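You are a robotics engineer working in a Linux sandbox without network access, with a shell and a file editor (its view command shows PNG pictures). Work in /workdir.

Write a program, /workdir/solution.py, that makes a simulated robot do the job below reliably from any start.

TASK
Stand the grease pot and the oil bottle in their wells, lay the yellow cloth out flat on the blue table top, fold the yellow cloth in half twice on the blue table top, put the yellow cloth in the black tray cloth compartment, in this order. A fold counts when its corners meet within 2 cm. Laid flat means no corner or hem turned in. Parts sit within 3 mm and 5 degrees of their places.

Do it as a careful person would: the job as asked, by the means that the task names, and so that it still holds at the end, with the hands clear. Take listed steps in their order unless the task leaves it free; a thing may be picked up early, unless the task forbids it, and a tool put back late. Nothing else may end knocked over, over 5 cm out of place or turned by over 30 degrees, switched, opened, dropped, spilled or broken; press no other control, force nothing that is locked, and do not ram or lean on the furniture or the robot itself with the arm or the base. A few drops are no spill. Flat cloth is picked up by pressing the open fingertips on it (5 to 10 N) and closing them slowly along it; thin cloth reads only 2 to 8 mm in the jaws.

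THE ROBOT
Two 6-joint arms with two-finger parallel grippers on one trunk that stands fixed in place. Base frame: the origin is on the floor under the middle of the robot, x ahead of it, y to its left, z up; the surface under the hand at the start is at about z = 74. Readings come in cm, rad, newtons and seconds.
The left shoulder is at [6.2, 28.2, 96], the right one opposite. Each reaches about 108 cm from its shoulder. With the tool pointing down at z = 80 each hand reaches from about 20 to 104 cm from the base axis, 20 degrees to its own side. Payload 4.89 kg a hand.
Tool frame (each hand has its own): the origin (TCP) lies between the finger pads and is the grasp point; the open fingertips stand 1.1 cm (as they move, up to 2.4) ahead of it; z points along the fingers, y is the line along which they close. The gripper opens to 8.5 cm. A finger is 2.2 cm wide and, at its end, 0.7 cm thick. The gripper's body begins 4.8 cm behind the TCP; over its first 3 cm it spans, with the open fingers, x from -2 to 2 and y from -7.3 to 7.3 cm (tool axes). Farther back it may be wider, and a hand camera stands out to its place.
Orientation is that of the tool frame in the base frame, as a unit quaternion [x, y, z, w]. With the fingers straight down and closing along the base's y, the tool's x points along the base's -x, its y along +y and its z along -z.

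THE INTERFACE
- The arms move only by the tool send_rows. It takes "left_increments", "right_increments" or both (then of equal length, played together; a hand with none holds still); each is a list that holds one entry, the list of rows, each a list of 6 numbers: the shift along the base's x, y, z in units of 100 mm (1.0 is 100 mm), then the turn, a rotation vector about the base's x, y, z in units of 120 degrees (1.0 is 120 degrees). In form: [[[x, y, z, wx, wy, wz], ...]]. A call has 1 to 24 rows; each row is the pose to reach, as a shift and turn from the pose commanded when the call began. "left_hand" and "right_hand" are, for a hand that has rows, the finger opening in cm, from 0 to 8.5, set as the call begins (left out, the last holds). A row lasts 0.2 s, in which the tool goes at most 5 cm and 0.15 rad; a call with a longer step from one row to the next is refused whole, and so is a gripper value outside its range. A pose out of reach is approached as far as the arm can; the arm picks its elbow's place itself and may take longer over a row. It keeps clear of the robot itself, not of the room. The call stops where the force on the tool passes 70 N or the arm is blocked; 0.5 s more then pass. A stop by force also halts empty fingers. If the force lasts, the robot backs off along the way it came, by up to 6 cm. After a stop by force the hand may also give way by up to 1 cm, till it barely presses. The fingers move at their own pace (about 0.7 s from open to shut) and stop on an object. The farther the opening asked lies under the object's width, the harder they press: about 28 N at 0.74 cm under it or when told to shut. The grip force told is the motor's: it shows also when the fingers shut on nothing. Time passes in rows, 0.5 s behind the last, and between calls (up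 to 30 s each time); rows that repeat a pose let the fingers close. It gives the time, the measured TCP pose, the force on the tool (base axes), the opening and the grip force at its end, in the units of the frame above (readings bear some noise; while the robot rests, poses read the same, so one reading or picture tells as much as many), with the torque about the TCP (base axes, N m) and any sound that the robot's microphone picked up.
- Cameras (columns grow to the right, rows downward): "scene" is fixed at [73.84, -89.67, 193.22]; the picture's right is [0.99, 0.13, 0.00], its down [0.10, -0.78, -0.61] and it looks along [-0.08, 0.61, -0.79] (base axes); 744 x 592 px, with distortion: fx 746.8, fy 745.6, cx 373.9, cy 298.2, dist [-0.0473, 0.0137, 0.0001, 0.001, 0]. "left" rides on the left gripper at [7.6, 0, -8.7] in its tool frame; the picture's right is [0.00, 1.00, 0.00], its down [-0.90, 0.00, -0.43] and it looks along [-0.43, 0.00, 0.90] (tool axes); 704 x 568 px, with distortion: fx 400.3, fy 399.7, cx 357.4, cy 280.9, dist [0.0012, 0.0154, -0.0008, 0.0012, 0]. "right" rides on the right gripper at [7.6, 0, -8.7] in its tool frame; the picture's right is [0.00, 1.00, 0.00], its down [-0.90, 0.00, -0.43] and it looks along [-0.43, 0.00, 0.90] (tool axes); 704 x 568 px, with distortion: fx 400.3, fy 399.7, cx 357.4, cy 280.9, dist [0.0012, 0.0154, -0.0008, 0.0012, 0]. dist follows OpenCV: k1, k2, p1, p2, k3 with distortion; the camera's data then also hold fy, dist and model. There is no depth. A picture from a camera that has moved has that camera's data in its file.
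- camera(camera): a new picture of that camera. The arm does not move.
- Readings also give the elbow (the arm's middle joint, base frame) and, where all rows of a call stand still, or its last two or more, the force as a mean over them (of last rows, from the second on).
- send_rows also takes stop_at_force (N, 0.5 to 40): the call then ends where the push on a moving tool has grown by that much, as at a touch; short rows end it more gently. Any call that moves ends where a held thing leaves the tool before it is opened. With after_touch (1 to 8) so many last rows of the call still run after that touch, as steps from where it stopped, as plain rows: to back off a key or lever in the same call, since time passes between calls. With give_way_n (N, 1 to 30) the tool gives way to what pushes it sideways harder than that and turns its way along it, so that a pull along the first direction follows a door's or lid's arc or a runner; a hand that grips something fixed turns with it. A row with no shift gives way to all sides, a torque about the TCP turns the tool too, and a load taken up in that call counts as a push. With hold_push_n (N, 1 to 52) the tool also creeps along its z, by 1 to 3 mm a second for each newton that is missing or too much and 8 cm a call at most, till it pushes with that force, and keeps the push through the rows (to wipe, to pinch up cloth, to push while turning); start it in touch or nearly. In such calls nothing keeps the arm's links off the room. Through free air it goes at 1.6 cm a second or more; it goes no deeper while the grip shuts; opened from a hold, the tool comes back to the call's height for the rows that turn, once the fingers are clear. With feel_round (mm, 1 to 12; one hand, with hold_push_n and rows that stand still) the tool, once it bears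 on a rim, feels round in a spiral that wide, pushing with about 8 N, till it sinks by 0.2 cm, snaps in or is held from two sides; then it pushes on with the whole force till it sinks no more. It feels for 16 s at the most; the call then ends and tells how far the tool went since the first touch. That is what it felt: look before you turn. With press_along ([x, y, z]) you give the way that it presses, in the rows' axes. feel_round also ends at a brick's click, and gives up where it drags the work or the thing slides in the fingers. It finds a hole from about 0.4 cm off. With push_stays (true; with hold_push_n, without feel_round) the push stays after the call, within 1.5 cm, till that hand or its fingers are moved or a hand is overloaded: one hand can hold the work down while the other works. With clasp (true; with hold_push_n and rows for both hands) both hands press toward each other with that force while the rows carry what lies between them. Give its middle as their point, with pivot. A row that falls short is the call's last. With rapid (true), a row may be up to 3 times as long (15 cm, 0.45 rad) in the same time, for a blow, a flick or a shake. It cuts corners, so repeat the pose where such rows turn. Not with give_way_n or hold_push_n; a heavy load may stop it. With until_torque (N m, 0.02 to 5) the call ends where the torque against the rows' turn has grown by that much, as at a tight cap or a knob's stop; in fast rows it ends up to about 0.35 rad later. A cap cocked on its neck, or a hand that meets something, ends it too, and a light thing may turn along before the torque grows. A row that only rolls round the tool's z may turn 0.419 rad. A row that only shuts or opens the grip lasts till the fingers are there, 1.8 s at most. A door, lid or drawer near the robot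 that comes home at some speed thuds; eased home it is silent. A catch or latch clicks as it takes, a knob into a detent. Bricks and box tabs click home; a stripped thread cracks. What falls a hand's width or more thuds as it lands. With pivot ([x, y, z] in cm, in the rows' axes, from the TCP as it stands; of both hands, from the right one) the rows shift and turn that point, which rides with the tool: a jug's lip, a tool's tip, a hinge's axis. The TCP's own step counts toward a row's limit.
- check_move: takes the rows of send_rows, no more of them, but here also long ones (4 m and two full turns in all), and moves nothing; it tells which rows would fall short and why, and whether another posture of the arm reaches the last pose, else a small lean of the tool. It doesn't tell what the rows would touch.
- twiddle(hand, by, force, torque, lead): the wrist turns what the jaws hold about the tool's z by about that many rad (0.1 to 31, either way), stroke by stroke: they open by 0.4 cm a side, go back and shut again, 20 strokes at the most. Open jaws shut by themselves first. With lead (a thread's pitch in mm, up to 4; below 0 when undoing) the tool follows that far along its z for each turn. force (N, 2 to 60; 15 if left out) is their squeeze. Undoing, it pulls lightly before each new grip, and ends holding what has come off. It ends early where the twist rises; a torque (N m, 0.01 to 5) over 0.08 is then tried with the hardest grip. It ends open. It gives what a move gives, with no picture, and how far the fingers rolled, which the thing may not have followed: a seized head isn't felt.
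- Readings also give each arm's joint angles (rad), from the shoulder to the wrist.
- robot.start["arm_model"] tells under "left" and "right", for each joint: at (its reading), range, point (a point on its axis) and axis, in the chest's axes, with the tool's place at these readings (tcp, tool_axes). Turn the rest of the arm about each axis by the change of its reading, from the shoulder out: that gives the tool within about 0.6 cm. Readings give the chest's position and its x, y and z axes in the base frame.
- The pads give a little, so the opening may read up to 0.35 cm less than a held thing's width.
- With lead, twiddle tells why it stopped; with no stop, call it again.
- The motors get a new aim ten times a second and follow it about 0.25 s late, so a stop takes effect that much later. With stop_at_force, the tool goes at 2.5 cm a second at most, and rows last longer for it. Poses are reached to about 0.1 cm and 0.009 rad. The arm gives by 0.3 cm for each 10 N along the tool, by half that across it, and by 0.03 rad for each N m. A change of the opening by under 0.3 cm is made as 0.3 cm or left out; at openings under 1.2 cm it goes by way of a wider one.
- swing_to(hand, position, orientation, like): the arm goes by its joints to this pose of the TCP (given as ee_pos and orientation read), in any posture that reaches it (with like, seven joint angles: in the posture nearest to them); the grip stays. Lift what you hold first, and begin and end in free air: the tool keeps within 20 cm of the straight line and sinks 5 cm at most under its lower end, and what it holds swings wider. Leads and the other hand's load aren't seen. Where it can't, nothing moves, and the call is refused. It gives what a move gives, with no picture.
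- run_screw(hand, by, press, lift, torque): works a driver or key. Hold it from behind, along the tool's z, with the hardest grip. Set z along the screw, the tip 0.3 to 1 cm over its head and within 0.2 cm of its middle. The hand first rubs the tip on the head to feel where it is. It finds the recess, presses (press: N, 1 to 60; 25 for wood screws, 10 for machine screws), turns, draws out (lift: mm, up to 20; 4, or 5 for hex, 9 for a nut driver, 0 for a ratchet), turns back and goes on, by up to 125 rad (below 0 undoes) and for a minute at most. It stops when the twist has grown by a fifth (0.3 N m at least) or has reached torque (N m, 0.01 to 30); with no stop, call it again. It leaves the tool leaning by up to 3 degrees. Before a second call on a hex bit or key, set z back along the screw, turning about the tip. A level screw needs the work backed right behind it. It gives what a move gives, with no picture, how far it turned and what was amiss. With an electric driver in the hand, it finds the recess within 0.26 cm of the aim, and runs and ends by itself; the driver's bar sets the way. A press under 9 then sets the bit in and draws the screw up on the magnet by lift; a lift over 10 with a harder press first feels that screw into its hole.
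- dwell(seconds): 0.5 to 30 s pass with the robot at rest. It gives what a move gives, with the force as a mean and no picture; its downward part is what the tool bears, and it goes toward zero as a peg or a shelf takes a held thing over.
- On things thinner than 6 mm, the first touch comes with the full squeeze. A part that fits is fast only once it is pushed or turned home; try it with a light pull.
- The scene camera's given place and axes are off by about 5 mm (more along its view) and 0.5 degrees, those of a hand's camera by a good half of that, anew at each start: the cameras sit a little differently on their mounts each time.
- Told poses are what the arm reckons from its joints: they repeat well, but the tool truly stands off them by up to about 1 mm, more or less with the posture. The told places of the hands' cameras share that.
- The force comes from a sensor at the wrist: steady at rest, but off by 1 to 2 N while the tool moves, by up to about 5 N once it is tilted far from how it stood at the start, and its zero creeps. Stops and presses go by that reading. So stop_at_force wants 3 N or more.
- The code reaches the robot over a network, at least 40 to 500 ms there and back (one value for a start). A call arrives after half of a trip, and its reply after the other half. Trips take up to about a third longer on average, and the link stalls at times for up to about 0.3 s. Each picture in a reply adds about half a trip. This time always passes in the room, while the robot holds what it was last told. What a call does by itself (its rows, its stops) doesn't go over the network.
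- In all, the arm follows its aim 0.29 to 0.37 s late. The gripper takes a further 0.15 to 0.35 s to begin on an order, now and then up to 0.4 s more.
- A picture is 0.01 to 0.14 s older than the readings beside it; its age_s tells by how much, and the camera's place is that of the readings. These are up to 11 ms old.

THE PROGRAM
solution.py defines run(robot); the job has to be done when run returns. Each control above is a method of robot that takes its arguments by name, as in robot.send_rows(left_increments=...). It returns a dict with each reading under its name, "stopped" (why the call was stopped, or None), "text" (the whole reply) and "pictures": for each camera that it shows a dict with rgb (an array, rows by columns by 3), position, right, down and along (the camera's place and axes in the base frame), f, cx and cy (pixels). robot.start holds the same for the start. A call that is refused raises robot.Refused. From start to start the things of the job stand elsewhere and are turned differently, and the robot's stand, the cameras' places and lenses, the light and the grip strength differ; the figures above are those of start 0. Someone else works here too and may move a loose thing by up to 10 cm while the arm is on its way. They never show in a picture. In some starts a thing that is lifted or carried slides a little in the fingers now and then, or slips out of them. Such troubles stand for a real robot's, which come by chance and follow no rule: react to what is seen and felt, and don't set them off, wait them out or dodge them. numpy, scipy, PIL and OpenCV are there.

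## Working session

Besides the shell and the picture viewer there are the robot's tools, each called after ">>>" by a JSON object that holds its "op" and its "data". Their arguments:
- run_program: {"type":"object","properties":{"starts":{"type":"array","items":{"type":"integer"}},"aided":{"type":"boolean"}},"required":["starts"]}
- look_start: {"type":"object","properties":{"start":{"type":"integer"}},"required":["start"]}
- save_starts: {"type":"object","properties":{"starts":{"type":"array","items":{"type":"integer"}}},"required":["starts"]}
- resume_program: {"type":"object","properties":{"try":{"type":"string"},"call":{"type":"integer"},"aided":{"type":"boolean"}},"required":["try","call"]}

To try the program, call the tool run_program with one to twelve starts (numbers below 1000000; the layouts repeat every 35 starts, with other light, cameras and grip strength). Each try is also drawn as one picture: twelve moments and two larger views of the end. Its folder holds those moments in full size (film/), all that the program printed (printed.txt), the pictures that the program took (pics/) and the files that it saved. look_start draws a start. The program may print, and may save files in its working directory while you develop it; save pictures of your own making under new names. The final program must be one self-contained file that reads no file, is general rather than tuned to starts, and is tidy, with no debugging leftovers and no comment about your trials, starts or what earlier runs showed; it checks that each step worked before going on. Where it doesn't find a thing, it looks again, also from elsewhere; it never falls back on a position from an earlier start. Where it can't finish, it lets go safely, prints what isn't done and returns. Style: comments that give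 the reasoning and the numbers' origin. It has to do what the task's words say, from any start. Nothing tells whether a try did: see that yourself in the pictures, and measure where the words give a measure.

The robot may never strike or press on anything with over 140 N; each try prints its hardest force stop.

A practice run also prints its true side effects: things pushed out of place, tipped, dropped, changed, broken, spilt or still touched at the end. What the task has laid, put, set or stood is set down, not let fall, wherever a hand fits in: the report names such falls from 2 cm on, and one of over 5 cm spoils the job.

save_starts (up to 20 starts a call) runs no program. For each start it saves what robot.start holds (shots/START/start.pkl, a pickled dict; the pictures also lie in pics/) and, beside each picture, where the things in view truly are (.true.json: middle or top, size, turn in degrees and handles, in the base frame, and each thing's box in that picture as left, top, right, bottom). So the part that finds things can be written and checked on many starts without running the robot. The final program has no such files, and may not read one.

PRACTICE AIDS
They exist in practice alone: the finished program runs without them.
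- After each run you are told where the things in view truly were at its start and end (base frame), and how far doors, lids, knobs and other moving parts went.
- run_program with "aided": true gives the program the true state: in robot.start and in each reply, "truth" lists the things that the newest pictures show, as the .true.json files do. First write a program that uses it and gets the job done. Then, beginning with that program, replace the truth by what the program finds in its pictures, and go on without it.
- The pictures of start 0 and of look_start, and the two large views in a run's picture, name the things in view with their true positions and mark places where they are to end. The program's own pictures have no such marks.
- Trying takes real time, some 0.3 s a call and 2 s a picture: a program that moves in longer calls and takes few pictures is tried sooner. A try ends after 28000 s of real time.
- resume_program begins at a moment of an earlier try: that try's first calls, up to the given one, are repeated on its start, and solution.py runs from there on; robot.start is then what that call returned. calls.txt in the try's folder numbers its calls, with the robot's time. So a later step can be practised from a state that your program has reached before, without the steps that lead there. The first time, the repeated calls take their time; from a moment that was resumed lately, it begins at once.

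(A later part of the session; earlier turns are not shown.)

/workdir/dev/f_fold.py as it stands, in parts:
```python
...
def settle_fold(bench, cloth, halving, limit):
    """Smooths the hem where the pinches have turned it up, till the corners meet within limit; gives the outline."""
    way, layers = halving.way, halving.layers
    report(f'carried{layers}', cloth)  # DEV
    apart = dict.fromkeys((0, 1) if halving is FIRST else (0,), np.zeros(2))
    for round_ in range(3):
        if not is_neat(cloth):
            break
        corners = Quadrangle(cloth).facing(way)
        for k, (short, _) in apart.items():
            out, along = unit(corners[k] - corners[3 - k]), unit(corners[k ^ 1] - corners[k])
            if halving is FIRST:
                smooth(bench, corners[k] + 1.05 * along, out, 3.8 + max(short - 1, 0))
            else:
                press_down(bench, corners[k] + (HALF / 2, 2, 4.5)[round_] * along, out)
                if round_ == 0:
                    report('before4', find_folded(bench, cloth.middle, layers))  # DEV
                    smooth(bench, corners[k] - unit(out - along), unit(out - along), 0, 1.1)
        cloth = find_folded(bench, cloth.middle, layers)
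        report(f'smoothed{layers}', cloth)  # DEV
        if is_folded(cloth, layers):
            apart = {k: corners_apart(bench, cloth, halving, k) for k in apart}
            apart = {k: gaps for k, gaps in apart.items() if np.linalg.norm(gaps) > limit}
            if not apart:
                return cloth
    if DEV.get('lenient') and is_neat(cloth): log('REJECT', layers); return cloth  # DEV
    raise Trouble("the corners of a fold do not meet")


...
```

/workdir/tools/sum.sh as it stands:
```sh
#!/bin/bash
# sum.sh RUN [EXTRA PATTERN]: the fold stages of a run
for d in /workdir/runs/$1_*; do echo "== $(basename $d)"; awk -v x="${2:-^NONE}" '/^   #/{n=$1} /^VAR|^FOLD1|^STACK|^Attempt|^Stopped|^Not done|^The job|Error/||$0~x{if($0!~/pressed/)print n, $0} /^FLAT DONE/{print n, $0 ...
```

>>> {"op": "run_program", "data": {"starts": [829,831,832,833,834,835,836,837,839,840,841,842], "aided": true}}

```text
start 829: the program ran to its end; ended at 533 s after 294 calls; force stops 0; side effects: none; picture: runs/072_start829/film.png
truly, at the start (base frame, cm): grease pot middle [84.0, 0.7, 76.7], turned -2.0 degrees; oil bottle middle [82.9, -14.8, 78.2], turned 90.0 degrees; yellow cloth middle [63.4, -35.9, 76.2], its own corners [[70.8, -41.0, 74.3], [63.4, -35.2, 74.1], [66.4, -31.0, 76.7], [58.2, -46.9, 74.1]], 25% lying open; blue table top top [74.8, -31.3, 74.0], turned 90.0 degrees; black tray cloth compartment top [62.0, -7.8, 74.4], turned 90.0 degrees; black tray middle [58.8, -7.8, 75.5], turned -90.0 degrees; red tape gun middle [60.2, 24.4, 76.9], turned 10.0 degrees
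truly, at the end (base frame, cm): grease pot middle [47.4, -6.2, 77.1], turned -8.0 degrees; oil bottle middle [47.5, -12.1, 78.6], turned 86.0 degrees; yellow cloth middle [61.6, -7.7, 74.9], its own corners [[54.3, -15.3, 74.5], [53.8, -14.3, 75.7], [54.1, -14.9, 74.6], [54.7, -15.2, 74.7]], 25% lying open; blue table top top [74.8, -31.3, 74.0], turned 90.0 degrees; black tray cloth compartment top [61.8, -7.9, 74.4], turned 91.0 degrees; brown carton back bottom flap middle [47.9, 48.0, 75.1], turned to 0.0 degrees (shut 90.0, open 0.0); brown carton right bottom flap middle [48.3, 45.0, 74.5], turned to -0.0 degrees (shut 90.0, open 0.0); brown carton left bottom flap middle [48.3, 67.0, 74.8], turned to 0.0 degrees (shut 90.0, open 0.0)
truly, parts that move: brown carton back bottom flap turns from 90 (shut) to 0 (open) degrees: 0 at the start, 0 to 0 on the way, 0 at the end; brown carton right bottom flap turns from 90 (shut) to 0 (open) degrees: -0 at the start, -0 to -0 on the way, -0 at the end; brown carton left bottom flap turns from 90 (shut) to 0 (open) degrees: 0 at the start, 0 to 0 on the way, 0 at the end; brown carton back wall turns from 90 (shut) to 0 (open) degrees: 178 at the start, 178 to 178 on the way, 178 at the end
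The job is done.

start 831: the program ran to its end; ended at 1011 s after 539 calls; force stops 0; side effects: kit cloth is still touched; picture: runs/072_start831/film.png
truly, at the start (base frame, cm): grease pot middle [64.0, -3.4, 76.7], turned -90.0 degrees; oil bottle middle [57.1, 3.0, 78.2], turned 105.0 degrees; yellow cloth middle [50.4, -14.0, 76.1], its own corners [[57.2, -21.6, 74.2], [51.0, -12.6, 74.1], [54.8, -3.5, 74.6], [39.9, -22.7, 74.2]], 27% lying open; black tray cloth compartment top [42.0, 12.2, 74.4], turned 90.0 degrees; thumb nut middle [64.0, -58.5, 76.3], turned -90.0 degrees; copper choke middle [56.5, -58.5, 75.8], turned -90.0 degrees; thumb nut middle [64.0, -64.5, 76.3], turned -90.0 degrees; copper choke middle [49.5, -58.5, 75.8], turned -90.0 degrees; motor brush middle [56.5, -64.7, 75.7], turned -90.0 degrees; brush clip middle [49.5, -64.7, 75.5], turned -90.0 degrees; black tray middle [38.8, 12.2, 75.5], turned -90.0 degrees; motor parts board middle [57.0, -68.0, 75.3], turned -90.0 degrees; bearing cap middle [63.8, -70.5, 75.6], turned -90.0 degrees; motor brush middle [56.5, -70.5, 75.7], turned -90.0 degrees; mixer armature middle [63.2, -76.5, 81.9], turned -90.0 degrees; red tape gun middle [40.2, 44.4, 76.9], turned 10.0 degrees
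truly, at the end (base frame, cm): yellow cloth middle [57.5, -16.3, 74.1], its own corners [[43.4, -33.5, 74.1], [74.5, -30.0, 74.0], [69.8, -0.7, 75.4], [40.3, -2.3, 74.8]], 98% lying open; blue table top top [54.8, -11.3, 74.0], turned 90.0 degrees; black tray cloth compartment top [42.0, 12.2, 74.4], turned 90.0 degrees; thumb nut middle [64.0, -58.5, 76.3], turned -90.0 degrees; copper choke middle [56.5, -58.5, 75.8], turned -90.0 degrees; black tray middle [38.7, 12.2, 75.5], turned -90.0 degrees; thumb nut middle [64.0, -64.5, 76.3], turned -90.0 degrees; copper choke middle [49.5, -58.5, 75.8], turned -90.0 degrees; motor brush middle [56.5, -64.7, 75.7], turned -90.0 degrees; motor parts board middle [57.0, -68.0, 75.3], turned -90.0 degrees; bearing cap middle [63.8, -70.5, 75.6], turned -90.0 degrees
truly, parts that move: brown carton right wall turns from 90 (shut) to 0 (open) degrees: 2 at the start, 2 to 2 on the way, 2 at the end; brown carton back wall turns from 90 (shut) to 0 (open) degrees: 178 at the start, 178 to 178 on the way, 178 at the end; brown carton right bottom flap turns from 90 (shut) to 0 (open) degrees: -0 at the start, -0 to -0 on the way, -0 at the end; brown carton back bottom flap turns from 90 (shut) to 0 (open) degrees: 0 at the start, 0 to 0 on the way, 0 at the end; brown carton back top flap turns from 90 (shut) to 0 (open) degrees: 0 at the start, 0 to 0 on the way, 0 at the end; brown carton right top flap turns from 90 (shut) to 0 (open) degrees: -0 at the start, -0 to -0 on the way, -0 at the end
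Attempt 1 at the cloth has failed: the corners of a fold do not meet.

start 832: the program ran to its end; ended at 1095 s after 478 calls; force stops 0; side effects: kit cloth is still touched; picture: runs/072_start832/film.png
truly, at the start (base frame, cm): grease pot middle [74.4, 16.5, 76.7], turned 173.0 degrees; oil bottle middle [62.7, 6.7, 78.2], turned -133.0 degrees; yellow cloth middle [49.1, -6.1, 76.2], its own corners [[57.9, -6.6, 74.5], [48.2, -5.1, 74.1], [49.6, 1.6, 74.2], [49.2, -18.5, 74.1]], 23% lying open; black tray cloth compartment top [42.0, 17.2, 74.4], turned 90.0 degrees; black tray middle [38.8, 17.2, 75.5], turned -90.0 degrees; red tape gun middle [40.2, 49.4, 76.9], turned 10.0 degrees; copper choke middle [56.5, -53.5, 75.8], turned -90.0 degrees; copper choke middle [49.5, -53.5, 75.8], turned -90.0 degrees; thumb nut middle [64.0, -53.5, 76.3], turned -90.0 degrees; motor brush middle [56.5, -59.7, 75.7], turned -90.0 degrees; thumb nut middle [64.0, -59.5, 76.3], turned -90.0 degrees; motor parts board middle [57.0, -63.0, 75.3], turned -90.0 degrees; order label middle [59.3, 67.0, 81.5], turned -90.0 degrees; motor brush middle [56.5, -65.5, 75.7], turned -90.0 degrees
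truly, at the end (base frame, cm): yellow cloth middle [51.6, -14.8, 74.3], its own corners [[46.3, -31.1, 75.3], [44.4, 0.2, 75.6], [44.0, 0.7, 75.4], [46.1, -30.4, 75.2]], 49% lying open; blue table top top [54.8, -6.3, 74.0], turned 90.0 degrees; black tray cloth compartment top [41.2, 17.7, 74.4], turned 89.0 degrees; copper choke middle [49.5, -53.5, 75.8], turned -90.0 degrees; copper choke middle [56.5, -53.5, 75.8], turned -90.0 degrees; thumb nut middle [64.0, -53.5, 76.3], turned -90.0 degrees; motor brush middle [56.5, -59.7, 75.7], turned -90.0 degrees; thumb nut middle [64.0, -59.5, 76.3], turned -90.0 degrees; motor parts board middle [57.0, -63.0, 75.3], turned -90.0 degrees; motor brush middle [56.5, -65.5, 75.7], turned -90.0 degrees; red tape gun middle [40.2, 49.4, 76.9], turned 10.0 degrees; bearing cap middle [63.8, -65.5, 75.6], turned -90.0 degrees; brown carton right wall middle [36.8, 70.0, 74.5], turned to 2.0 degrees (shut 90.0, open 0.0); brown carton right bottom flap middle [28.3, 70.0, 74.5], turned to -0.0 degrees (shut 90.0, open 0.0); brown carton back wall middle [36.8, 73.0, 75.1], turned to 178.0 degrees (shut 90.0, open 0.0)
truly, parts that move: brown carton right wall turns from 90 (shut) to 0 (open) degrees: 2 at the start, 2 to 2 on the way, 2 at the end; brown carton right bottom flap turns from 90 (shut) to 0 (open) degrees: -0 at the start, -0 to -0 on the way, -0 at the end; brown carton back wall turns from 90 (shut) to 0 (open) degrees: 178 at the start, 178 to 178 on the way, 178 at the end
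Attempt 1 at the cloth has failed: the corners of a fold do not meet.

start 833: the program ran to its end; ended at 952 s after 572 calls; force stops 0; side effects: kit cloth is still touched; picture: runs/072_start833/film.png
truly, at the start (base frame, cm): grease pot middle [76.7, 4.1, 76.7], turned -168.0 degrees; oil bottle middle [70.0, 11.7, 78.2], turned -129.0 degrees; yellow cloth middle [55.3, -10.1, 76.2], its own corners [[63.7, -13.8, 74.6], [55.7, -8.6, 74.1], [57.7, -4.1, 75.1], [50.6, -22.2, 74.1]], 24% lying open; blue table top top [59.8, -6.3, 74.0], turned 90.0 degrees; black tray cloth compartment top [47.0, 17.2, 74.4], turned 90.0 degrees; black tray middle [43.8, 17.2, 75.5], turned -90.0 degrees; red tape gun middle [45.2, 49.4, 76.9], turned 10.0 degrees; copper choke middle [61.5, -53.5, 75.8], turned -90.0 degrees; thumb nut middle [69.0, -53.5, 76.3], turned -90.0 degrees; copper choke middle [54.5, -53.5, 75.8], turned -90.0 degrees
truly, at the end (base frame, cm): grease pot middle [32.5, 19.3, 77.1], turned -172.0 degrees; oil bottle middle [32.4, 13.5, 78.6], turned -133.0 degrees; yellow cloth middle [75.0, -19.8, 102.1], its own corners [[72.9, -36.8, 98.2], [76.1, -27.3, 97.6], [74.9, -1.3, 109.7], [74.1, -13.5, 86.0]], 15% lying open; blue table top top [59.8, -6.3, 74.0], turned 90.0 degrees; thumb nut middle [69.0, -53.5, 76.3], turned -90.0 degrees; copper choke middle [61.5, -53.5, 75.8], turned -90.0 degrees
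truly, parts that move: brown carton right bottom flap turns from 90 (shut) to 0 (open) degrees: -0 at the start, -0 to -0 on the way, -0 at the end; brown carton right wall turns from 90 (shut) to 0 (open) degrees: 2 at the start, 2 to 2 on the way, 2 at the end; brown carton back bottom flap turns from 90 (shut) to 0 (open) degrees: 0 at the start, 0 to 0 on the way, 0 at the end
Attempt 1 at the cloth has failed: the cloth does not come to lie folded in its compartment.

start 834: the program ran to its end; ended at 970 s after 555 calls; force stops 0; side effects: kit cloth is still touched; picture: runs/072_start834/film.png
truly, at the start (base frame, cm): grease pot middle [62.0, 20.4, 76.7], turned -65.0 degrees; oil bottle middle [58.8, 13.2, 78.2], turned -120.0 degrees; yellow cloth middle [52.6, -1.3, 76.2], its own corners [[60.9, -5.4, 74.8], [52.6, -0.5, 74.1], [53.7, 3.9, 77.4], [47.2, -11.6, 74.1]], 25% lying open; blue table top top [54.8, -1.3, 74.0], turned 90.0 degrees; black tray cloth compartment top [42.0, 22.2, 74.4], turned 90.0 degrees; black tray middle [38.8, 22.2, 75.5], turned -90.0 degrees; thumb nut middle [64.0, -48.5, 76.3], turned -90.0 degrees; copper choke middle [56.5, -48.5, 75.8], turned -90.0 degrees; red tape gun middle [40.2, 54.4, 76.9], turned 10.0 degrees; copper choke middle [49.5, -48.5, 75.8], turned -90.0 degrees
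truly, at the end (base frame, cm): grease pot middle [27.8, 24.1, 77.1], turned -60.0 degrees; oil bottle middle [27.9, 18.3, 78.6], turned -167.0 degrees; yellow cloth middle [59.1, -9.5, 74.2], its own corners [[44.4, 6.2, 75.5], [44.8, -25.0, 75.5], [74.6, -25.5, 74.1], [74.7, 6.3, 74.1]], 96% lying open; blue table top top [54.8, -1.3, 74.0], turned 90.0 degrees; black tray cloth compartment top [42.1, 22.4, 74.4], turned 91.0 degrees; black tray middle [38.9, 22.4, 75.5], turned -89.0 degrees; brush clip middle [49.5, -54.7, 75.5], turned -90.0 degrees; copper choke middle [49.5, -48.5, 75.8], turned -90.0 degrees; motor bearing middle [49.5, -61.0, 75.3], turned -90.0 degrees; motor bearing middle [49.5, -67.0, 75.3], turned -90.0 degrees; copper choke middle [56.5, -48.5, 75.8], turned -90.0 degrees; motor brush middle [56.5, -54.7, 75.7], turned -90.0 degrees
Attempt 1 at the cloth has failed: the cloth does not come to lie folded in its compartment.

start 835: the program ran to its end; ended at 703 s after 328 calls; force stops 0; side effects: none; picture: runs/072_start835/film.png
truly, at the start (base frame, cm): grease pot middle [81.8, 1.1, 76.7], turned 132.0 degrees; oil bottle middle [81.0, 15.9, 78.2], turned -124.0 degrees; yellow cloth middle [70.1, -10.0, 76.1], its own corners [[79.8, -10.5, 74.2], [69.4, -8.8, 74.1], [68.1, -5.1, 75.1], [72.1, -21.7, 74.1]], 25% lying open; blue table top top [74.8, -11.3, 74.0], turned 90.0 degrees; black tray cloth compartment top [62.0, 12.2, 74.4], turned 90.0 degrees; black tray middle [58.8, 12.2, 75.5], turned -90.0 degrees; copper choke middle [69.5, -58.5, 75.8], turned -90.0 degrees; red tape gun middle [60.2, 44.4, 76.9], turned 10.0 degrees; copper choke middle [76.5, -58.5, 75.8], turned -90.0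 degrees; brush clip middle [69.5, -64.7, 75.5], turned -90.0 degrees; thumb nut middle [84.0, -58.5, 76.3], turned -90.0 degrees; motor brush middle [76.5, -64.7, 75.7], turned -90.0 degrees; thumb nut middle [84.0, -64.5, 76.3], turned -90.0 degrees
truly, at the end (base frame, cm): grease pot middle [47.4, 13.6, 77.1], turned 127.0 degrees; oil bottle middle [47.6, 7.7, 78.6], turned -123.0 degrees; yellow cloth middle [62.0, 12.1, 74.8], its own corners [[54.5, 4.5, 74.7], [54.6, 4.3, 75.3], [54.0, 5.9, 75.4], [54.5, 4.6, 74.5]], 25% lying open; blue table top top [74.8, -11.3, 74.0], turned 90.0 degrees; black tray cloth compartment top [61.8, 12.0, 74.4], turned 91.0 degrees; brown carton right bottom flap middle [48.3, 65.0, 74.5], turned to -0.0 degrees (shut 90.0, open 0.0); brown carton back bottom flap middle [47.9, 68.0, 75.1], turned to 0.0 degrees (shut 90.0, open 0.0)
truly, parts that move: brown carton right bottom flap turns from 90 (shut) to 0 (open) degrees: -0 at the start, -0 to -0 on the way, -0 at the end; brown carton back bottom flap turns from 90 (shut) to 0 (open) degrees: 0 at the start, 0 to 0 on the way, 0 at the end; brown carton right wall turns from 90 (shut) to 0 (open) degrees: 2 at the start, 2 to 2 on the way, 2 at the end
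The job is done.

start 836: the program ran to its end; ended at 1031 s after 553 calls; force stops 0; side effects: kit cloth is still touched; picture: runs/072_start836/film.png
truly, at the start (base frame, cm): grease pot middle [70.6, 9.4, 76.7], turned -118.0 degrees; oil bottle middle [69.3, 31.9, 78.2], turned -76.0 degrees; yellow cloth middle [47.4, -1.0, 76.3], its own corners [[55.1, -5.8, 74.4], [48.6, 1.4, 74.1], [51.8, 5.8, 74.3], [41.6, -11.6, 74.1]], 24% lying open; blue table top top [59.8, 3.7, 74.0], turned 90.0 degrees; black tray cloth compartment top [47.0, 27.2, 74.4], turned 90.0 degrees; black tray middle [43.8, 27.2, 75.5], turned -90.0 degrees; copper choke middle [54.5, -43.5, 75.8], turned -90.0 degrees; copper choke middle [61.5, -43.5, 75.8], turned -90.0 degrees; thumb nut middle [69.0, -43.5, 76.3], turned -90.0 degrees; red tape gun middle [45.2, 59.4, 76.9], turned 10.0 degrees; thumb nut middle [69.0, -49.5, 76.3], turned -90.0 degrees; motor parts board middle [62.0, -53.0, 75.3], turned -90.0 degrees
truly, at the end (base frame, cm): grease pot middle [32.1, 29.3, 77.1], turned -145.0 degrees; oil bottle middle [32.1, 23.5, 78.6], turned -72.0 degrees; yellow cloth middle [52.9, -5.1, 74.9], its own corners [[45.5, 11.1, 74.6], [43.5, -20.1, 74.2], [47.9, -20.6, 79.4], [50.3, 9.6, 78.5]], 51% lying open; blue table top top [59.8, 3.7, 74.0], turned 90.0 degrees; black tray cloth compartment top [46.5, 27.4, 74.4], turned 89.0 degrees; black tray middle [43.2, 27.4, 75.5], turned -91.0 degrees
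Attempt 1 at the cloth has failed: the cloth does not come to lie folded in its compartment.

start 837: the program ran to its end; ended at 1051 s after 568 calls; force stops 0; side effects: none; picture: runs/072_start837/film.png
truly, at the start (base frame, cm): grease pot middle [76.8, 8.7, 76.7], turned -108.0 degrees; oil bottle middle [67.2, 22.5, 78.2], turned 153.0 degrees; yellow cloth middle [61.1, -4.9, 76.1], its own corners [[70.1, -8.6, 74.1], [60.5, -4.1, 74.1], [59.4, 6.0, 74.3], [59.7, -16.8, 74.1]], 27% lying open; blue table top top [59.8, -6.3, 74.0], turned 90.0 degrees; black tray cloth compartment top [47.0, 17.2, 74.4], turned 90.0 degrees; red tape gun middle [45.2, 49.4, 76.9], turned 10.0 degrees; black tray middle [43.8, 17.2, 75.5], turned -90.0 degrees; label feeder middle [66.9, 67.0, 77.7], turned -90.0 degrees
truly, at the end (base frame, cm): grease pot middle [32.4, 19.0, 77.1], turned -107.0 degrees; oil bottle middle [32.3, 13.3, 78.6], turned 160.0 degrees; yellow cloth middle [46.6, 17.1, 75.1], its own corners [[39.2, 10.1, 74.9], [39.1, 9.3, 74.7], [39.2, 8.9, 74.5], [46.3, 18.5, 75.0]], 23% lying open; blue table top top [59.8, -6.3, 74.0], turned 90.0 degrees; black tray cloth compartment top [46.7, 17.3, 74.4], turned 90.0 degrees; black tray middle [43.4, 17.3, 75.5], turned -90.0 degrees; red tape gun middle [45.2, 49.4, 76.9], turned 10.0 degrees; copper choke middle [54.5, -53.5, 75.8], turned -90.0 degrees; brush clip middle [54.5, -59.7, 75.5], turned -90.0 degrees
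truly, parts that move: brown carton right bottom flap turns from 90 (shut) to 0 (open) degrees: -0 at the start, -0 to -0 on the way, -0 at the end; brown carton right wall turns from 90 (shut) to 0 (open) degrees: 2 at the start, 2 to 2 on the way, 2 at the end; brown carton back bottom flap turns from 90 (shut) to 0 (open) degrees: 0 at the start, 0 to 0 on the way, 0 at the end

start 839: the program ran to its end; ended at 707 s after 333 calls; force stops 0; side effects: none; picture: runs/072_start839/film.png
truly, at the start (base frame, cm): grease pot middle [66.2, 20.1, 76.7], turned -143.0 degrees; oil bottle middle [64.9, 4.7, 78.2], turned -16.0 degrees; yellow cloth middle [48.9, -12.8, 76.0], its own corners [[56.9, -17.5, 74.7], [48.9, -10.9, 74.1], [50.7, -2.2, 74.1], [39.4, -20.3, 74.1]], 25% lying open; blue table top top [59.8, -6.3, 74.0], turned 90.0 degrees; black tray cloth compartment top [47.0, 17.2, 74.4], turned 90.0 degrees; red tape gun middle [45.2, 49.4, 76.9], turned 10.0 degrees; thumb nut middle [69.0, -53.5, 76.3], turned -90.0 degrees; copper choke middle [61.5, -53.5, 75.8], turned -90.0 degrees; order label middle [64.3, 67.0, 81.5], turned -90.0 degrees; copper choke middle [54.5, -53.5, 75.8], turned -90.0 degrees; thumb nut middle [69.0, -59.5, 76.3], turned -90.0 degrees; label feeder middle [66.9, 67.0, 77.7], turned -90.0 degrees; motor brush middle [61.5, -59.7, 75.7], turned -90.0 degrees; black tray middle [43.8, 17.2, 75.5], turned -90.0 degrees; brush clip middle [54.5, -59.7, 75.5], turned -90.0 degrees
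truly, at the end (base frame, cm): grease pot middle [32.4, 20.0, 77.1], turned -150.0 degrees; oil bottle middle [32.2, 14.2, 78.6], turned -9.0 degrees; yellow cloth middle [46.6, 17.8, 74.9], its own corners [[39.0, 11.3, 74.7], [39.2, 9.8, 74.6], [39.0, 10.8, 75.3], [40.0, 10.3, 74.6]], 25% lying open; blue table top top [59.8, -6.3, 74.0], turned 90.0 degrees; black tray cloth compartment top [46.6, 17.8, 74.4], turned 88.0 degrees; red tape gun middle [45.2, 49.4, 76.9], turned 10.0 degrees; copper choke middle [54.5, -53.5, 75.8], turned -90.0 degrees; brush clip middle [54.5, -59.7, 75.5], turned -90.0 degrees
truly, parts that move: brown carton right bottom flap turns from 90 (shut) to 0 (open) degrees: -0 at the start, -0 to -0 on the way, -0 at the end; brown carton right wall turns from 90 (shut) to 0 (open) degrees: 2 at the start, 2 to 2 on the way, 2 at the end; brown carton back bottom flap turns from 90 (shut) to 0 (open) degrees: 0 at the start, 0 to 0 on the way, 0 at the end
The job is done.

start 840: the program ran to its end; ended at 959 s after 526 calls; force stops 0; side effects: kit cloth is still touched; picture: runs/072_start840/film.png
truly, at the start (base frame, cm): grease pot middle [77.4, 27.9, 76.7], turned -50.0 degrees; oil bottle middle [69.3, 19.3, 78.2], turned 151.0 degrees; yellow cloth middle [59.3, -0.4, 76.1], its own corners [[68.7, -2.6, 74.4], [59.7, 1.5, 74.1], [52.6, 11.4, 75.2], [59.2, -12.0, 74.1]], 30% lying open; blue table top top [64.8, -1.3, 74.0], turned 90.0 degrees; black tray cloth compartment top [52.0, 22.2, 74.4], turned 90.0 degrees; black tray middle [48.8, 22.2, 75.5], turned -90.0 degrees; thumb nut middle [74.0, -48.5, 76.3], turned -90.0 degrees; copper choke middle [66.5, -48.5, 75.8],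 turned -90.0 degrees; copper choke middle [59.5, -48.5, 75.8], turned -90.0 degrees; red tape gun middle [50.2, 54.4, 76.9], turned 10.0 degrees; thumb nut middle [74.0, -54.5, 76.3], turned -90.0 degrees; motor brush middle [66.5, -54.7, 75.7], turned -90.0 degrees; brush clip middle [59.5, -54.7, 75.5], turned -90.0 degrees
truly, at the end (base frame, cm): grease pot middle [36.9, 24.0, 77.1], turned -47.0 degrees; oil bottle middle [36.9, 18.3, 78.6], turned 124.0 degrees; yellow cloth middle [49.4, -11.6, 74.2], its own corners [[42.7, 4.3, 74.7], [41.7, -26.7, 74.2], [41.4, -26.8, 74.1], [42.7, 4.5, 74.1]], 50% lying open; blue table top top [64.8, -1.3, 74.0], turned 90.0 degrees; black tray cloth compartment top [51.2, 22.2, 74.4], turned 90.0 degrees; copper choke middle [59.5, -48.5, 75.8], turned -90.0 degrees; copper choke middle [66.5, -48.5, 75.8], turned -90.0 degrees; brush clip middle [59.5, -54.7, 75.5], turned -90.0 degrees; motor brush middle [66.5, -54.7, 75.7], turned -90.0 degrees; thumb nut middle [74.0, -48.5, 76.3], turned -90.0 degrees; motor bearing middle [59.5, -61.0, 75.3], turned -90.0 degrees; motor parts board middle [67.0, -58.0, 75.3], turned -90.0 degrees; motor brush middle [66.5, -60.5, 75.7], turned -90.0 degrees; thumb nut middle [74.0, -54.5, 76.3], turned -90.0 degrees; red tape gun middle [50.2, 54.4, 76.9], turned 10.0 degrees; motor bearing middle [59.5, -67.0, 75.3], turned -90.0 degrees
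Attempt 1 at the cloth has failed: the cloth does not come to lie folded in its compartment.

start 841: the program ran to its end; ended at 968 s after 555 calls; force stops 0; side effects: none; picture: runs/072_start841/film.png
truly, at the start (base frame, cm): grease pot middle [65.4, 21.1, 76.7], turned 43.0 degrees; oil bottle middle [62.7, 13.9, 78.2], turned -33.0 degrees; yellow cloth middle [46.7, -20.1, 76.3], its own corners [[54.6, -27.6, 74.1], [48.2, -17.4, 74.1], [51.0, -11.0, 74.1], [36.1, -27.6, 74.1]], 24% lying open; blue table top top [54.8, -11.3, 74.0], turned 90.0 degrees; black tray cloth compartment top [42.0, 12.2, 74.4], turned 90.0 degrees; black tray middle [38.8, 12.2, 75.5], turned -90.0 degrees; red tape gun middle [40.2, 44.4, 76.9], turned 10.0 degrees; thumb nut middle [64.0, -58.5, 76.3], turned -90.0 degrees
truly, at the end (base frame, cm): yellow cloth middle [56.6, -19.4, 74.2], its own corners [[72.9, -4.6, 74.7], [71.4, -35.8, 74.1], [40.9, -34.4, 75.3], [42.7, -3.2, 75.6]], 98% lying open; blue table top top [54.8, -11.3, 74.0], turned 90.0 degrees; black tray cloth compartment top [41.9, 12.2, 74.4], turned 91.0 degrees; copper choke middle [49.5, -58.5, 75.8], turned -90.0 degrees; copper choke middle [56.5, -58.5, 75.8], turned -90.0 degrees; brush clip middle [49.5, -64.7, 75.5], turned -90.0 degrees; thumb nut middle [64.0, -58.5, 76.3], turned -90.0 degrees; motor brush middle [56.5, -64.7, 75.7], turned -90.0 degrees; motor parts board middle [57.0, -68.0, 75.3], turned -90.0 degrees; thumb nut middle [64.0, -64.5, 76.3], turned -90.0 degrees; motor brush middle [56.5, -70.5, 75.7], turned -90.0 degrees; red tape gun middle [40.2, 44.4, 76.9], turned 10.0 degrees; bearing cap middle [63.8, -70.5, 75.6], turned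 -90.0 degrees; brown carton right wall middle [36.8, 65.0, 74.5], turned to 2.0 degrees (shut 90.0, open 0.0); order label middle [59.3, 62.0, 81.5], turned -90.0 degrees; brown carton back wall middle [36.8, 68.0, 75.1], turned to 178.0 degrees (shut 90.0, open 0.0)
truly, parts that move: brown carton right wall turns from 90 (shut) to 0 (open) degrees: 2 at the start, 2 to 2 on the way, 2 at the end; brown carton back wall turns from 90 (shut) to 0 (open) degrees: 178 at the start, 178 to 178 on the way, 178 at the end; brown carton right bottom flap turns from 90 (shut) to 0 (open) degrees: -0 at the start, -0 to -0 on the way, -0 at the end; brown carton back bottom flap turns from 90 (shut) to 0 (open) degrees: 0 at the start, 0 to 0 on the way, 0 at the end; brown carton back top flap turns from 90 (shut) to 0 (open) degrees: 0 at the start, 0 to 0 on the way, 0 at the end; brown carton right top flap turns from 90 (shut) to 0 (open) degrees: -0 at the start, -0 to -0 on the way, -0 at the end
Attempt 1 at the cloth has failed: the cloth does not come to lie folded in its compartment.

start 842: the program ran to its end; ended at 1095 s after 597 calls; force stops 0; side effects: kit cloth is still touched; picture: runs/072_start842/film.png
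truly, at the start (base frame, cm): grease pot middle [66.8, 8.4, 76.7], turned 87.0 degrees; oil bottle middle [67.5, 16.2, 78.2], turned 106.0 degrees; yellow cloth middle [50.1, -7.8, 75.9], its own corners [[59.5, -8.3, 74.1], [49.8, -6.9, 74.1], [48.3, 2.7, 75.3], [47.6, -21.0, 74.1]], 27% lying open; blue table top top [54.8, -1.3, 74.0], turned 90.0 degrees; black tray cloth compartment top [42.0, 22.2, 74.4], turned 90.0 degrees; black tray middle [38.8, 22.2, 75.5], turned -90.0 degrees; thumb nut middle [64.0, -48.5, 76.3], turned -90.0 degrees; copper choke middle [49.5, -48.5, 75.8], turned -90.0 degrees; thumb nut middle [64.0, -54.5, 76.3], turned -90.0 degrees
truly, at the end (base frame, cm): grease pot middle [27.7, 24.0, 77.1], turned 91.0 degrees; oil bottle middle [27.7, 18.2, 78.6], turned 110.0 degrees; yellow cloth middle [59.6, -9.6, 74.2], its own corners [[74.8, -25.7, 74.8], [44.5, -24.8, 75.5], [45.5, 6.6, 75.7], [76.0, 5.5, 74.1]], 99% lying open; black tray cloth compartment top [42.0, 22.2, 74.4], turned 90.0 degrees; black tray middle [38.8, 22.2, 75.5], turned -90.0 degrees; brush clip middle [49.5, -54.7, 75.5], turned -90.0 degrees; copper choke middle [49.5, -48.5, 75.8], turned -90.0 degrees; motor bearing middle [49.5, -61.0, 75.3], turned -90.0 degrees; motor bearing middle [49.5, -67.0, 75.3], turned -90.0 degrees; copper choke middle [56.5, -48.5, 75.8], turned -90.0 degrees; motor brush middle [56.5, -54.7, 75.7], turned -90.0 degrees
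```

```bash
cd /workdir; tools/sum.sh 072 '^APART|^WEDGED|^FOLDED. 4|^IN TRAY' | grep -v "before4" | sed -E 's/ridges //; s/smoothed/sm/; s/carried/ca/; s/at the cloth has failed//' | cut -c1-110
```

```text
== 072_start829
#162 FLAT DONE
#180 ca2 [0.8 0.1 1.7] [0.5 0.1 0.1] z [0. 0.3]
#210 sm2 [0.4 0. 1.4] [0.4 0.1 0.2] z [0. 0.1]
#212 APART 2 0 [0.6 0.2] [-0.5 -0.5] true [0.4 0. ] dz 1.4 3d 1.5 n2
#214 APART 2 1 [0.4 0.1] [-0.6 -0.5] true [0.4 0.1] dz 0.2 3d 0.5 n2
#231 ca4 3d 2 xy 0.9 [[0.2,-0.2,0.2],[0,-0.2,0.2],[0,0.7,1.8],[-0.2,-0.2,0]]
#248 sm4 3d 1.5 xy 1.3 [[0.5,-0.2,0.2],[-0.1,0,0],[-0.6,0.2,1],[0.1,-0.2,0]]
#248 FOLDED? 4 [-0.2 0.3 0.3 0.3] [0.5 0.4 0.1 0.2] [0.2 0.2 0.1 0.1] 0 0
#250 APART 4 0 [0.2 0.2] [-0.9 -0.2] true [0.4 1.2] dz 1 3d 1.5 n4
#256 FOLDED? 4 [-0.2 0.2 0.3 0.3] [0.5 0.5 0.2 0.2] [0.2 0.2 0.1 0.1] 0 0
#271 WEDGED 0.35 0.8 -0.2 0.4 42.6
#282 IN TRAY [-8.3 -8.2] [8.5 8.5]
#282 end 3d 1.6 xy 1.3 [[0.5,-0.3,0.6],[-0.1,0,0.5],[-0.4,0.6,1.6],[0.1,-0.4,0.4]]
#282 FOLDED? 4 [0.3 0.3 0.3 0.5] [0.7 0.1 0.3 0.4] [0.2 0.2 0.1 0.2] 4 0
#284 APART 4 0 [0.8 0.2] [0.2 0. ] true [1. 0.9] dz 1.2 3d 1.6 n4
#294 The job is done.
== 072_start831
#190 FLAT DONE
#208 ca2 [0.1 0.2 0.2] [0.3 0.2 1.6] z [0.4 0. ]
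#238 sm2 [0.3 0.1 0. ] [0. 0.2 1.4] z [0.3 0. ]
#240 APART 2 0 [0.3 0.1] [-0.3 -0.4] true [0.3 0.1] dz 0 3d 0.3 n2
#242 APART 2 1 [0.5 0.3] [ 0.4 -0.4] true [0. 0.2] dz 1.4 3d 1.4 n2
#259 ca4 3d 5.4 xy 5.3 [[-0.6,-1,1.1],[0.6,-1.5,2.4],[0.2,3.8,2],[-0.3,-1.2,0]]
#276 sm4 3d 6.1 xy 5.8 [[-0.5,-0.8,0.4],[0.4,-2,0.2],[0.2,3.8,2.2],[0,-1,0]]
#276 FOLDED? 4 [0. 0.4 0.7 0.7] [1.2 0.4 0.1 0.4] [0.2 0.3 0.1 0.2] 404 300
#285 sm4 3d 6.3 xy 6 [[-0.5,-1,0.4],[0.4,-2,0.2],[0,4,2.1],[0,-1.1,0]]
#285 FOLDED? 4 [0.2 0.4 0.5 0.7] [1.1 0.4 0.2 0.4] [0.2 0.2 0.1 0.2] 437 309
#294 sm4 3d 6.3 xy 6 [[-0.5,-1,0.4],[0.4,-2,0.3],[0,4,2.1],[0,-1.1,0]]
#294 FOLDED? 4 [0.2 0.5 0.6 0.7] [1. 0.4 0.2 0.4] [0.2 0.2 0.1 0.1] 412 305
#294 Attempt 1 : the corners of a fold do not meet.
#531 FLAT DONE
== 072_start832
#213 FLAT DONE
#231 ca2 [ 0.6 -0.4 1.9] [ 0.9 -0.1 1. ] z [0. 0.6]
#261 sm2 [-0.1 -0.4 1.5] [0.3 0. 0.5] z [0.1 0.5]
#263 APART 2 0 [0.2 0.6] [ 0.2 -0.3] true [0.1 0.4] dz 1.5 3d 1.6 n2
#265 APART 2 1 [0.3 0. ] [-0.5 -0.3] true [0.3 0. ] dz 0.5 3d 0.6 n2
#292 ca4 3d 6.4 xy 6.4 [[-0.5,2.9,0.5],[0.4,-3.4,0.4],[0.8,-2.6,1.4],[-0.6,2.9,0.3]]
#309 sm4 3d 6.1 xy 6.1 [[-0.4,2.9,0.5],[0.4,-3.1,0],[0.6,-2.8,0.4],[-0.5,2.9,0.4]]
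#309 FOLDED? 4 [-0.5 0.7 2.7 2.7] [0.7 0.3 0. 0.1] [0.4 0.1 0.2 0.1] 82 0
#318 sm4 3d 6.2 xy 6.1 [[-0.4,2.9,0.6],[0.3,-3.1,0],[0.5,-2.8,0.4],[-0.4,2.9,0.4]]
#318 FOLDED? 4 [-0.5 0.8 2.7 2.7] [0.2 0. 0.1 0.7] [0.1 0.2 0.1 0.4] 98 0
#327 sm4 3d 6.2 xy 6.2 [[-0.5,3,0.6],[0.3,-3.1,0],[0.5,-2.8,0.4],[-0.5,3,0.4]]
#327 FOLDED? 4 [-0.5 0.8 2.7 2.7] [0.7 0.3 0. 0.1] [0.4 0.1 0.2 0.1] 94 0
#327 Attempt 1 : the corners of a fold do not meet.
#441 FLAT DONE
#459 ca2 [ 1.2 -0.9 0.9] [ 0.6 -0.5 0.4] z [1.3 1.1]
== 072_start833
#412 FLAT DONE
#430 ca2 [-0.8 -0.9 -0.5] [ 0.9 -0.5 1. ] z [0.6 0.6]
#460 sm2 [-1. -0.7 -0.3] [ 0.2 -0.4 1. ] z [0.3 0.5]
#462 APART 2 0 [0.1 0.3] [ 0.1 -0.5] true [1. 0.8] dz 0.3 3d 1.3 n2
#464 APART 2 1 [0.8 0. ] [-1.2 -0.5] true [0.2 0.4] dz 1 3d 1.1 n2
#481 ca4 3d 2.2 xy 1.6 [[-0.3,-0.6,1.1],[-0.2,0.1,1.8],[0.7,0.6,2.4],[-0.1,-0.2,0.5]]
#498 sm4 3d 1.3 xy 0.9 [[-0.2,-0.3,0.6],[-0.4,0.2,1.4],[0.5,0.2,0.8],[0.2,-0.1,0.3]]
#498 FOLDED? 4 [0. 0.1 0.5 0.5] [0.5 0. 0.3 0.4] [0.1 0.1 0.1 0.1] 2 0
#500 APART 4 0 [0.6 1. ] [-0.4 -0. ] true [0.6 0.9] dz 1.1 3d 1.3 n4
#506 FOLDED? 4 [-0. 0.1 0.5 0.5] [0.5 0. 0.3 0.4] [0.1 0.1 0.1 0.1] 4 0
#521 WEDGED 0.35 0.85 0 0.63 19.6
#532 IN TRAY [-8. -8.2] [8.4 6.9]
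#532 end 3d 1.3 xy 0.8 [[-0.1,-0.4,1.3],[-0.2,0.3,2],[0.2,0.3,1.6],[0.1,-0.3,0.9]]
#532 FOLDED? 4 [-2.3 -0.8 0.2 0.4] [1. 0.6 0.2 0.1] [0.4 0.1 0.1 0.9] 60 0
#532 Attempt 1 : the cloth does not come to lie folded in its compartment.
== 072_start834
#270 FLAT DONE
#288 ca2 [ 0.7 -0.8 0.9] [ 0.5 0. -1.2] z [0.8 1.4]
#318 sm2 [ 0.1 -0.7 0.1] [ 0.3 -0.1 -1.2] z [0.8 1.3]
#320 APART 2 0 [0.8 0.7] [-0.5 -0.2] true [0.1 0.7] dz 0.1 3d 0.7 n2
#322 APART 2 1 [0.2 0. ] [-1.2 -0.2] true [0.3 0.1] dz 1.2 3d 1.2 n2
#339 ca4 3d 1.5 xy 1.3 [[0.6,-0.1,0.1],[0.2,-0.6,0.9],[0,0.7,0.7],[-0.7,-0.1,0.8]]
#356 sm4 3d 1.5 xy 1.5 [[0.9,0,0.1],[0,-0.5,0.5],[-0.2,0.5,0.2],[-0.6,0.2,0]]
#356 FOLDED? 4 [-0.5 0.3 0.8 0.9] [0.3 1.1 0. 0.3] [0.2 0.5 0.2 0.1] 9 0
#358 APART 4 0 [1.1 0.4] [ 1.4 -0.2] true [1. 1.5] dz 0.5 3d 1.5 n4
#364 FOLDED? 4 [-0.5 0.2 0.8 1. ] [0.3 1.1 0. 0.3] [0.2 0.5 0.2 0.1] 6 0
#379 WEDGED 0.35 0.85 0 0.39 21.5
#390 IN TRAY [-7.7 -8.5] [8.7 8.3]
#390 end 3d 1.7 xy 1.7 [[0.9,-0.1,0.5],[0.2,-0.5,1],[-0.5,0.8,0.7],[-0.6,-0.1,0.5]]
#390 FOLDED? 4 [-0.6 -0.5 0.6 0.8] [1.3 1.3 0. 0.7] [0.4 0.3 0.2 0.5] 22 0
#392 APART 4 0 [1.4 1. ] [0.8 0.3] true [1.3 1.5] dz 0.5 3d 1.7 n4
#392 Attempt 1 : the cloth does not come to lie folded in its compartment.
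== 072_start835
#196 FLAT DONE
#214 ca2 [ 0.3 -0.5 0.2] [0.3 0.4 0.3] z [0.3 0. ]
#244 sm2 [ 0.2 -0.2 0.3] [0. 0.2 0.2] z [0. 0.]
#246 APART 2 0 [0.3 0.4] [-0.4 -0.4] true [0.2 0.2] dz 0.3 3d 0.4 n2
#248 APART 2 1 [0.4 0. ] [-0.3 -0.4] true [0. 0.2] dz 0.2 3d 0.3 n2
#265 ca4 3d 4 xy 3.4 [[-0.2,-0.7,0.2],[0.5,-1,1.8],[-0.2,2.3,2.6],[-0.2,-0.7,0]]
#282 sm4 3d 2 xy 2 [[0.1,0,0.2],[0.3,-0.9,0.6],[-0.4,1,0.8],[0.1,0,0]]
#282 FOLDED? 4 [-0. -0. 0.5 0.5] [0.2 0.7 0.2 0.2] [0.2 0.2 0.1 0.1] 0 0
#284 APART 4 0 [1.5 0.4] [ 0.7 -0.5] true [1.9 0.5] dz 0.8 3d 2 n4
#290 FOLDED? 4 [-0. 0. 0.5 0.6] [0.2 0.7 0.1 0.2] [0.2 0.2 0.1 0.1] 0 0
#304 WEDGED 0.35 0.75 -0.3 0.51 4.4
#316 IN TRAY [-8. -7.9] [8.6 8.5]
#316 end 3d 1.7 xy 1.7 [[0.1,-0.3,0.6],[0.2,-0.5,1.2],[-0.4,1.1,1.3],[0.1,-0.2,0.4]]
#316 FOLDED? 4 [-0.1 -0. 0.3 0.7] [0.7 0.1 0.2 0.2] [0.1 0.1 0.2 0.1] 0 0
#318 APART 4 0 [1.4 0.5] [ 1. -0.2] true [1.6 0.5] dz 0.9 3d 1.7 n4
#328 The job is done.
== 072_start836
#238 FLAT DONE
#256 ca2 [ 1. -0.8 0.7] [0.7 0.5 1.4] z [0.7 0. ]
#286 sm2 [ 0.4 -0.1 0.5] [-0.4 0.5 1. ] z [0.5 0. ]
#288 APART 2 0 [0.3 0.1] [-1. -0.6] true [0.4 0.1] dz 0.5 3d 0.6 n2
#290 APART 2 1 [0.2 0.3] [ 0.6 -0.6] true [0.4 0.5] dz 1 3d 1.2 n2
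#308 ca4 3d 1.9 xy 1.9 [[-1,0.5,0.6],[0.6,-0.5,0.4],[0.6,-0.1,1.5],[-0.4,0.1,0]]
#325 sm4 3d 1.9 xy 1.9 [[-0.8,0.7,0.1],[0.5,-0.7,0],[0.5,-0.2,0.4],[-0.1,0.2,0]]
#325 FOLDED? 4 [0. 0.1 0.4 0.5] [0.3 1.4 0.1 0.1] [0.6 0.4 0.2 0.1] 0 0
#327 APART 4 0 [0.6 1.1] [-0.2 -0.1] true [1.5 1.2] dz 0.4 3d 1.9 n4
#333 FOLDED? 4 [0. 0.1 0.4 0.5] [0.2 1.5 0.1 0.1] [0.2 0.4 0.2 0.1] 0 0
#333 Attempt 1 : the cloth does not come to lie folded in its compartment.
#540 FLAT DONE
== 072_start837
#429 FLAT DONE
#447 ca2 [ 0.3 -0.1 0.6] [0.1 0.1 0.2] z [0.2 0.2]
#477 sm2 [ 0.2 -0.1 0.6] [0.1 0. 0.2] z [0.1 0. ]
#479 APART 2 0 [0.3 0.3] [-0.5 -0. ] true [0.2 0.1] dz 0.6 3d 0.6 n2
#481 APART 2 1 [0.2 0. ] [-0.8 -0. ] true [0.1 0. ] dz 0.2 3d 0.2 n2
#498 ca4 3d 10.2 xy 10.1 [[-0.9,-2.5,0.2],[-0.8,-2.1,0.4],[2.6,7,0.9],[-0.9,-2.5,0]]
#515 sm4 3d 10.9 xy 10.9 [[-1.4,-2.4,0.1],[-1.5,-2.1,0.3],[4.4,6.8,0.5],[-1.5,-2.4,0]]
#515 FOLDED? 4 [-0.3 -0. 0.1 0.6] [0.2 0.2 0.1 0.4] [0.1 0.1 0.1 0.1] 339 190
#524 sm4 3d 11.2 xy 11.2 [[-1.4,-2.5,0.1],[-1.6,-2.1,0.3],[4.5,7,0.4],[-1.5,-2.4,0]]
#524 FOLDED? 4 [-0.4 0.1 0.1 0.6] [0.3 0.3 0. 0.4] [0.2 0.1 0.1 0.1] 70 1
#526 APART 4 0 [0.3 0.2] [-0.2 -0.9] true [0.4 0.1] dz 0.3 3d 0.5 n3
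#532 FOLDED? 4 [-0.3 0.1 0.1 0.7] [0.3 0.3 0. 0.3] [0.2 0.1 0.1 0. ] 79 0
#547 WEDGED 0.35 0.85 0 0.44 38
#558 IN TRAY [-7.9 -8.4] [8.1 7.6]
#558 end 3d 12 xy 11.9 [[-1.9,-2.4,0.6],[-1.8,-1.6,0.8],[5.3,6.8,0.9],[-1.8,-2.8,0.4]]
#558 FOLDED? 4 [-1.5 -0.6 0. 0.3] [0.6 0.3 0.3 0.2] [0.3 0. 0.1 0.8] 76 34
#560 APART 4 0 [1.3 0.3] [-3.3 -0.2] true [1.2 0.1] dz 0.4 3d 1.3 n3
== 072_start839
#190 FLAT DONE
#208 ca2 [ 0.2 -0.9 1. ] [-0.6 0.4 1.4] z [0. 0.2]
#238 sm2 [-0.3 -0.2 0.8] [-1. 0.6 0.2] z [0. 0.2]
#240 APART 2 0 [0.1 0.2] [ 0.9 -0.3] true [0.3 0.2] dz 0.8 3d 0.9 n2
#242 APART 2 1 [0.2 0.4] [ 0.1 -0.3] true [1.1 0.5] dz 0.2 3d 1.2 n2
#259 ca4 3d 1.7 xy 1.7 [[-0.6,0.8,0.1],[0,-0.8,0],[0.1,0.2,0.9],[0.5,0,0.1]]
#276 sm4 3d 1.8 xy 1.8 [[-0.3,0.9,0.1],[-0.2,-0.9,0],[-0.2,0.2,0.6],[0.7,-0.1,0.1]]
#276 FOLDED? 4 [0.2 0.6 0.6 1.1] [0.7 0.1 0.5 0.9] [0.2 0.1 0.2 0.3] 19 0
#278 APART 4 0 [1.2 0.2] [ 1.8 -0.3] true [1.8 1.1] dz 0.6 3d 1.8 n4
#287 sm4 3d 1.6 xy 1.6 [[-0.3,0.8,0.2],[-0.2,-0.8,0],[-0.2,0.2,0.7],[0.7,-0.1,0.1]]
#287 FOLDED? 4 [0.3 0.6 0.7 1. ] [0.7 0.2 0.5 0.8] [0.2 0.1 0.2 0.2] 16 0
#289 APART 4 0 [1.2 0.2] [ 1.6 -0.2] true [1.6 1.1] dz 0.7 3d 1.6 n4
#295 FOLDED? 4 [0.3 0.6 0.7 1. ] [0.6 0.2 0.5 0.8] [0.2 0.1 0.2 0.2] 17 0
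#310 WEDGED 0.35 0.85 0 0.36 36.3
#321 IN TRAY [-8. -8.7] [8.4 8.3]
#321 end 3d 1.5 xy 1.5 [[-0.3,0.8,0.6],[-0.1,-0.8,0.5],[-0.3,0.2,1.2],[0.7,-0.2,0.5]]
#321 FOLDED? 4 [0.2 0.5 0.8 1. ] [0.7 0.2 0.4 0.7] [0.1 0.1 0.2 0.2] 74 0
#323 APART 4 0 [1.2 0.3] [1.5 0. ] true [1.5 1. ] dz 0.7 3d 1.5 n4
#333 The job is done.
== 072_start840
#131 FLAT DONE
#149 ca2 [-0.1 -0.3 0.3] [ 0.5 -0.1 1.8] z [0.3 0. ]
#179 sm2 [-0.3 -0.2 0. ] [-0.1 -0.2 1.4] z [0.3 0. ]
#181 APART 2 0 [0.1 0.2] [ 0.2 -0.5] true [0.3 0.2] dz 0 3d 0.4 n2
#183 APART 2 1 [0.4 0.1] [ 0. -0.5] true [0.1 0.2] dz 1.4 3d 1.4 n2
#200 ca4 3d 1.7 xy 1.7 [[-0.6,0.5,1],[0.3,-0.9,0.6],[0,0.2,1.1],[0.2,0.1,0]]
#217 sm4 3d 1.6 xy 1.5 [[-0.4,0.6,0.6],[0.2,-0.8,0.2],[-0.1,0.2,0.9],[0.2,0,0]]
#217 FOLDED? 4 [0.2 0.3 0.6 0.9] [1.2 0.2 0.2 0.6] [0.3 0.4 0.1 0.3] 0 0
#219 APART 4 0 [1.2 0.3] [1.4 0.1] true [1.4 0.6] dz 0.9 3d 1.6 n4
#225 FOLDED? 4 [0.2 0.3 0.5 0.9] [1.1 0.1 0.2 0.6] [0.3 0.4 0.1 0.3] 0 0
#240 WEDGED 0.35 0.85 0 0.37 27.8
#251 IN TRAY [-7.9 -8.3] [8.5 8.2]
#251 end 3d 1.7 xy 1.5 [[-0.3,0.3,0.9],[0.3,-0.7,0.7],[-0.3,0.8,1.3],[0.4,-0.5,0.4]]
#251 FOLDED? 4 [-0. 0.3 0.7 0.7] [1.1 0.3 0.1 0.4] [0.2 0.3 0.2 0.2] 10 0
#253 APART 4 0 [1.7 0.6] [1. 0.2] true [1.4 0.7] dz 0.9 3d 1.7 n4
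#253 Attempt 1 : the cloth does not come to lie folded in its compartment.
#482 FLAT DONE
#500 ca2 [0.4 0. 0.7] [1.5 0. 0.9] z [0. 0.6]
== 072_start841
#247 FLAT DONE
#265 ca2 [-0.1 -0.3 1.7] [0.5 0.5 1.1] z [0. 0.8]
#295 sm2 [ 0. -0.4 1.5] [-0.3 0.1 1. ] z [0.1 0.5]
#297 APART 2 0 [0.4 0.2] [-0.1 -0.4] true [0. 0.4] dz 1.5 3d 1.6 n2
#299 APART 2 1 [0.2 0. ] [ 0.4 -0.4] true [0.3 0.1] dz 1 3d 1 n2
#316 ca4 3d 2.6 xy 2.1 [[-0.9,-0.1,0.7],[-0.1,-0.2,0.8],[1.1,0.4,2.3],[-0.2,-0.2,0.3]]
#333 sm4 3d 1.3 xy 1.3 [[-0.4,0.1,0.5],[-0.3,-0.4,0.8],[0.6,0.5,1],[0.2,-0.1,0.3]]
#333 FOLDED? 4 [-0. 0.3 0.3 0.5] [0.6 0.1 0.2 0.3] [0.1 0.1 0.1 0.2] 25 0
#335 APART 4 0 [0.8 1.2] [ 0.2 -0.2] true [0.9 1. ] dz 0.7 3d 1.3 n4
#341 FOLDED? 4 [-0. 0.2 0.2 0.6] [0.5 0.1 0.3 0.3] [0.2 0.1 0.1 0.2] 13 0
#356 WEDGED 0.35 0.85 0 0.61 13.1
#368 IN TRAY [-8.3 -8.2] [8. 8.3]
#368 end 3d 0.9 xy 0.9 [[-0.4,0,1.2],[-0.2,-0.3,1.4],[0.4,0.4,1.4],[0.1,-0.2,0.8]]
#368 FOLDED? 4 [-0.7 0.1 0.1 0.5] [0.6 0.1 0.2 0.4] [0.1 0.1 0.4 0.2] 24 0
#370 APART 4 0 [0.9 3.1] [-0.2 -0. ] true [0.7 0.8] dz 0.6 3d 0.9 n4
#370 Attempt 1 : the cloth does not come to lie folded in its compartment.
== 072_start842
```

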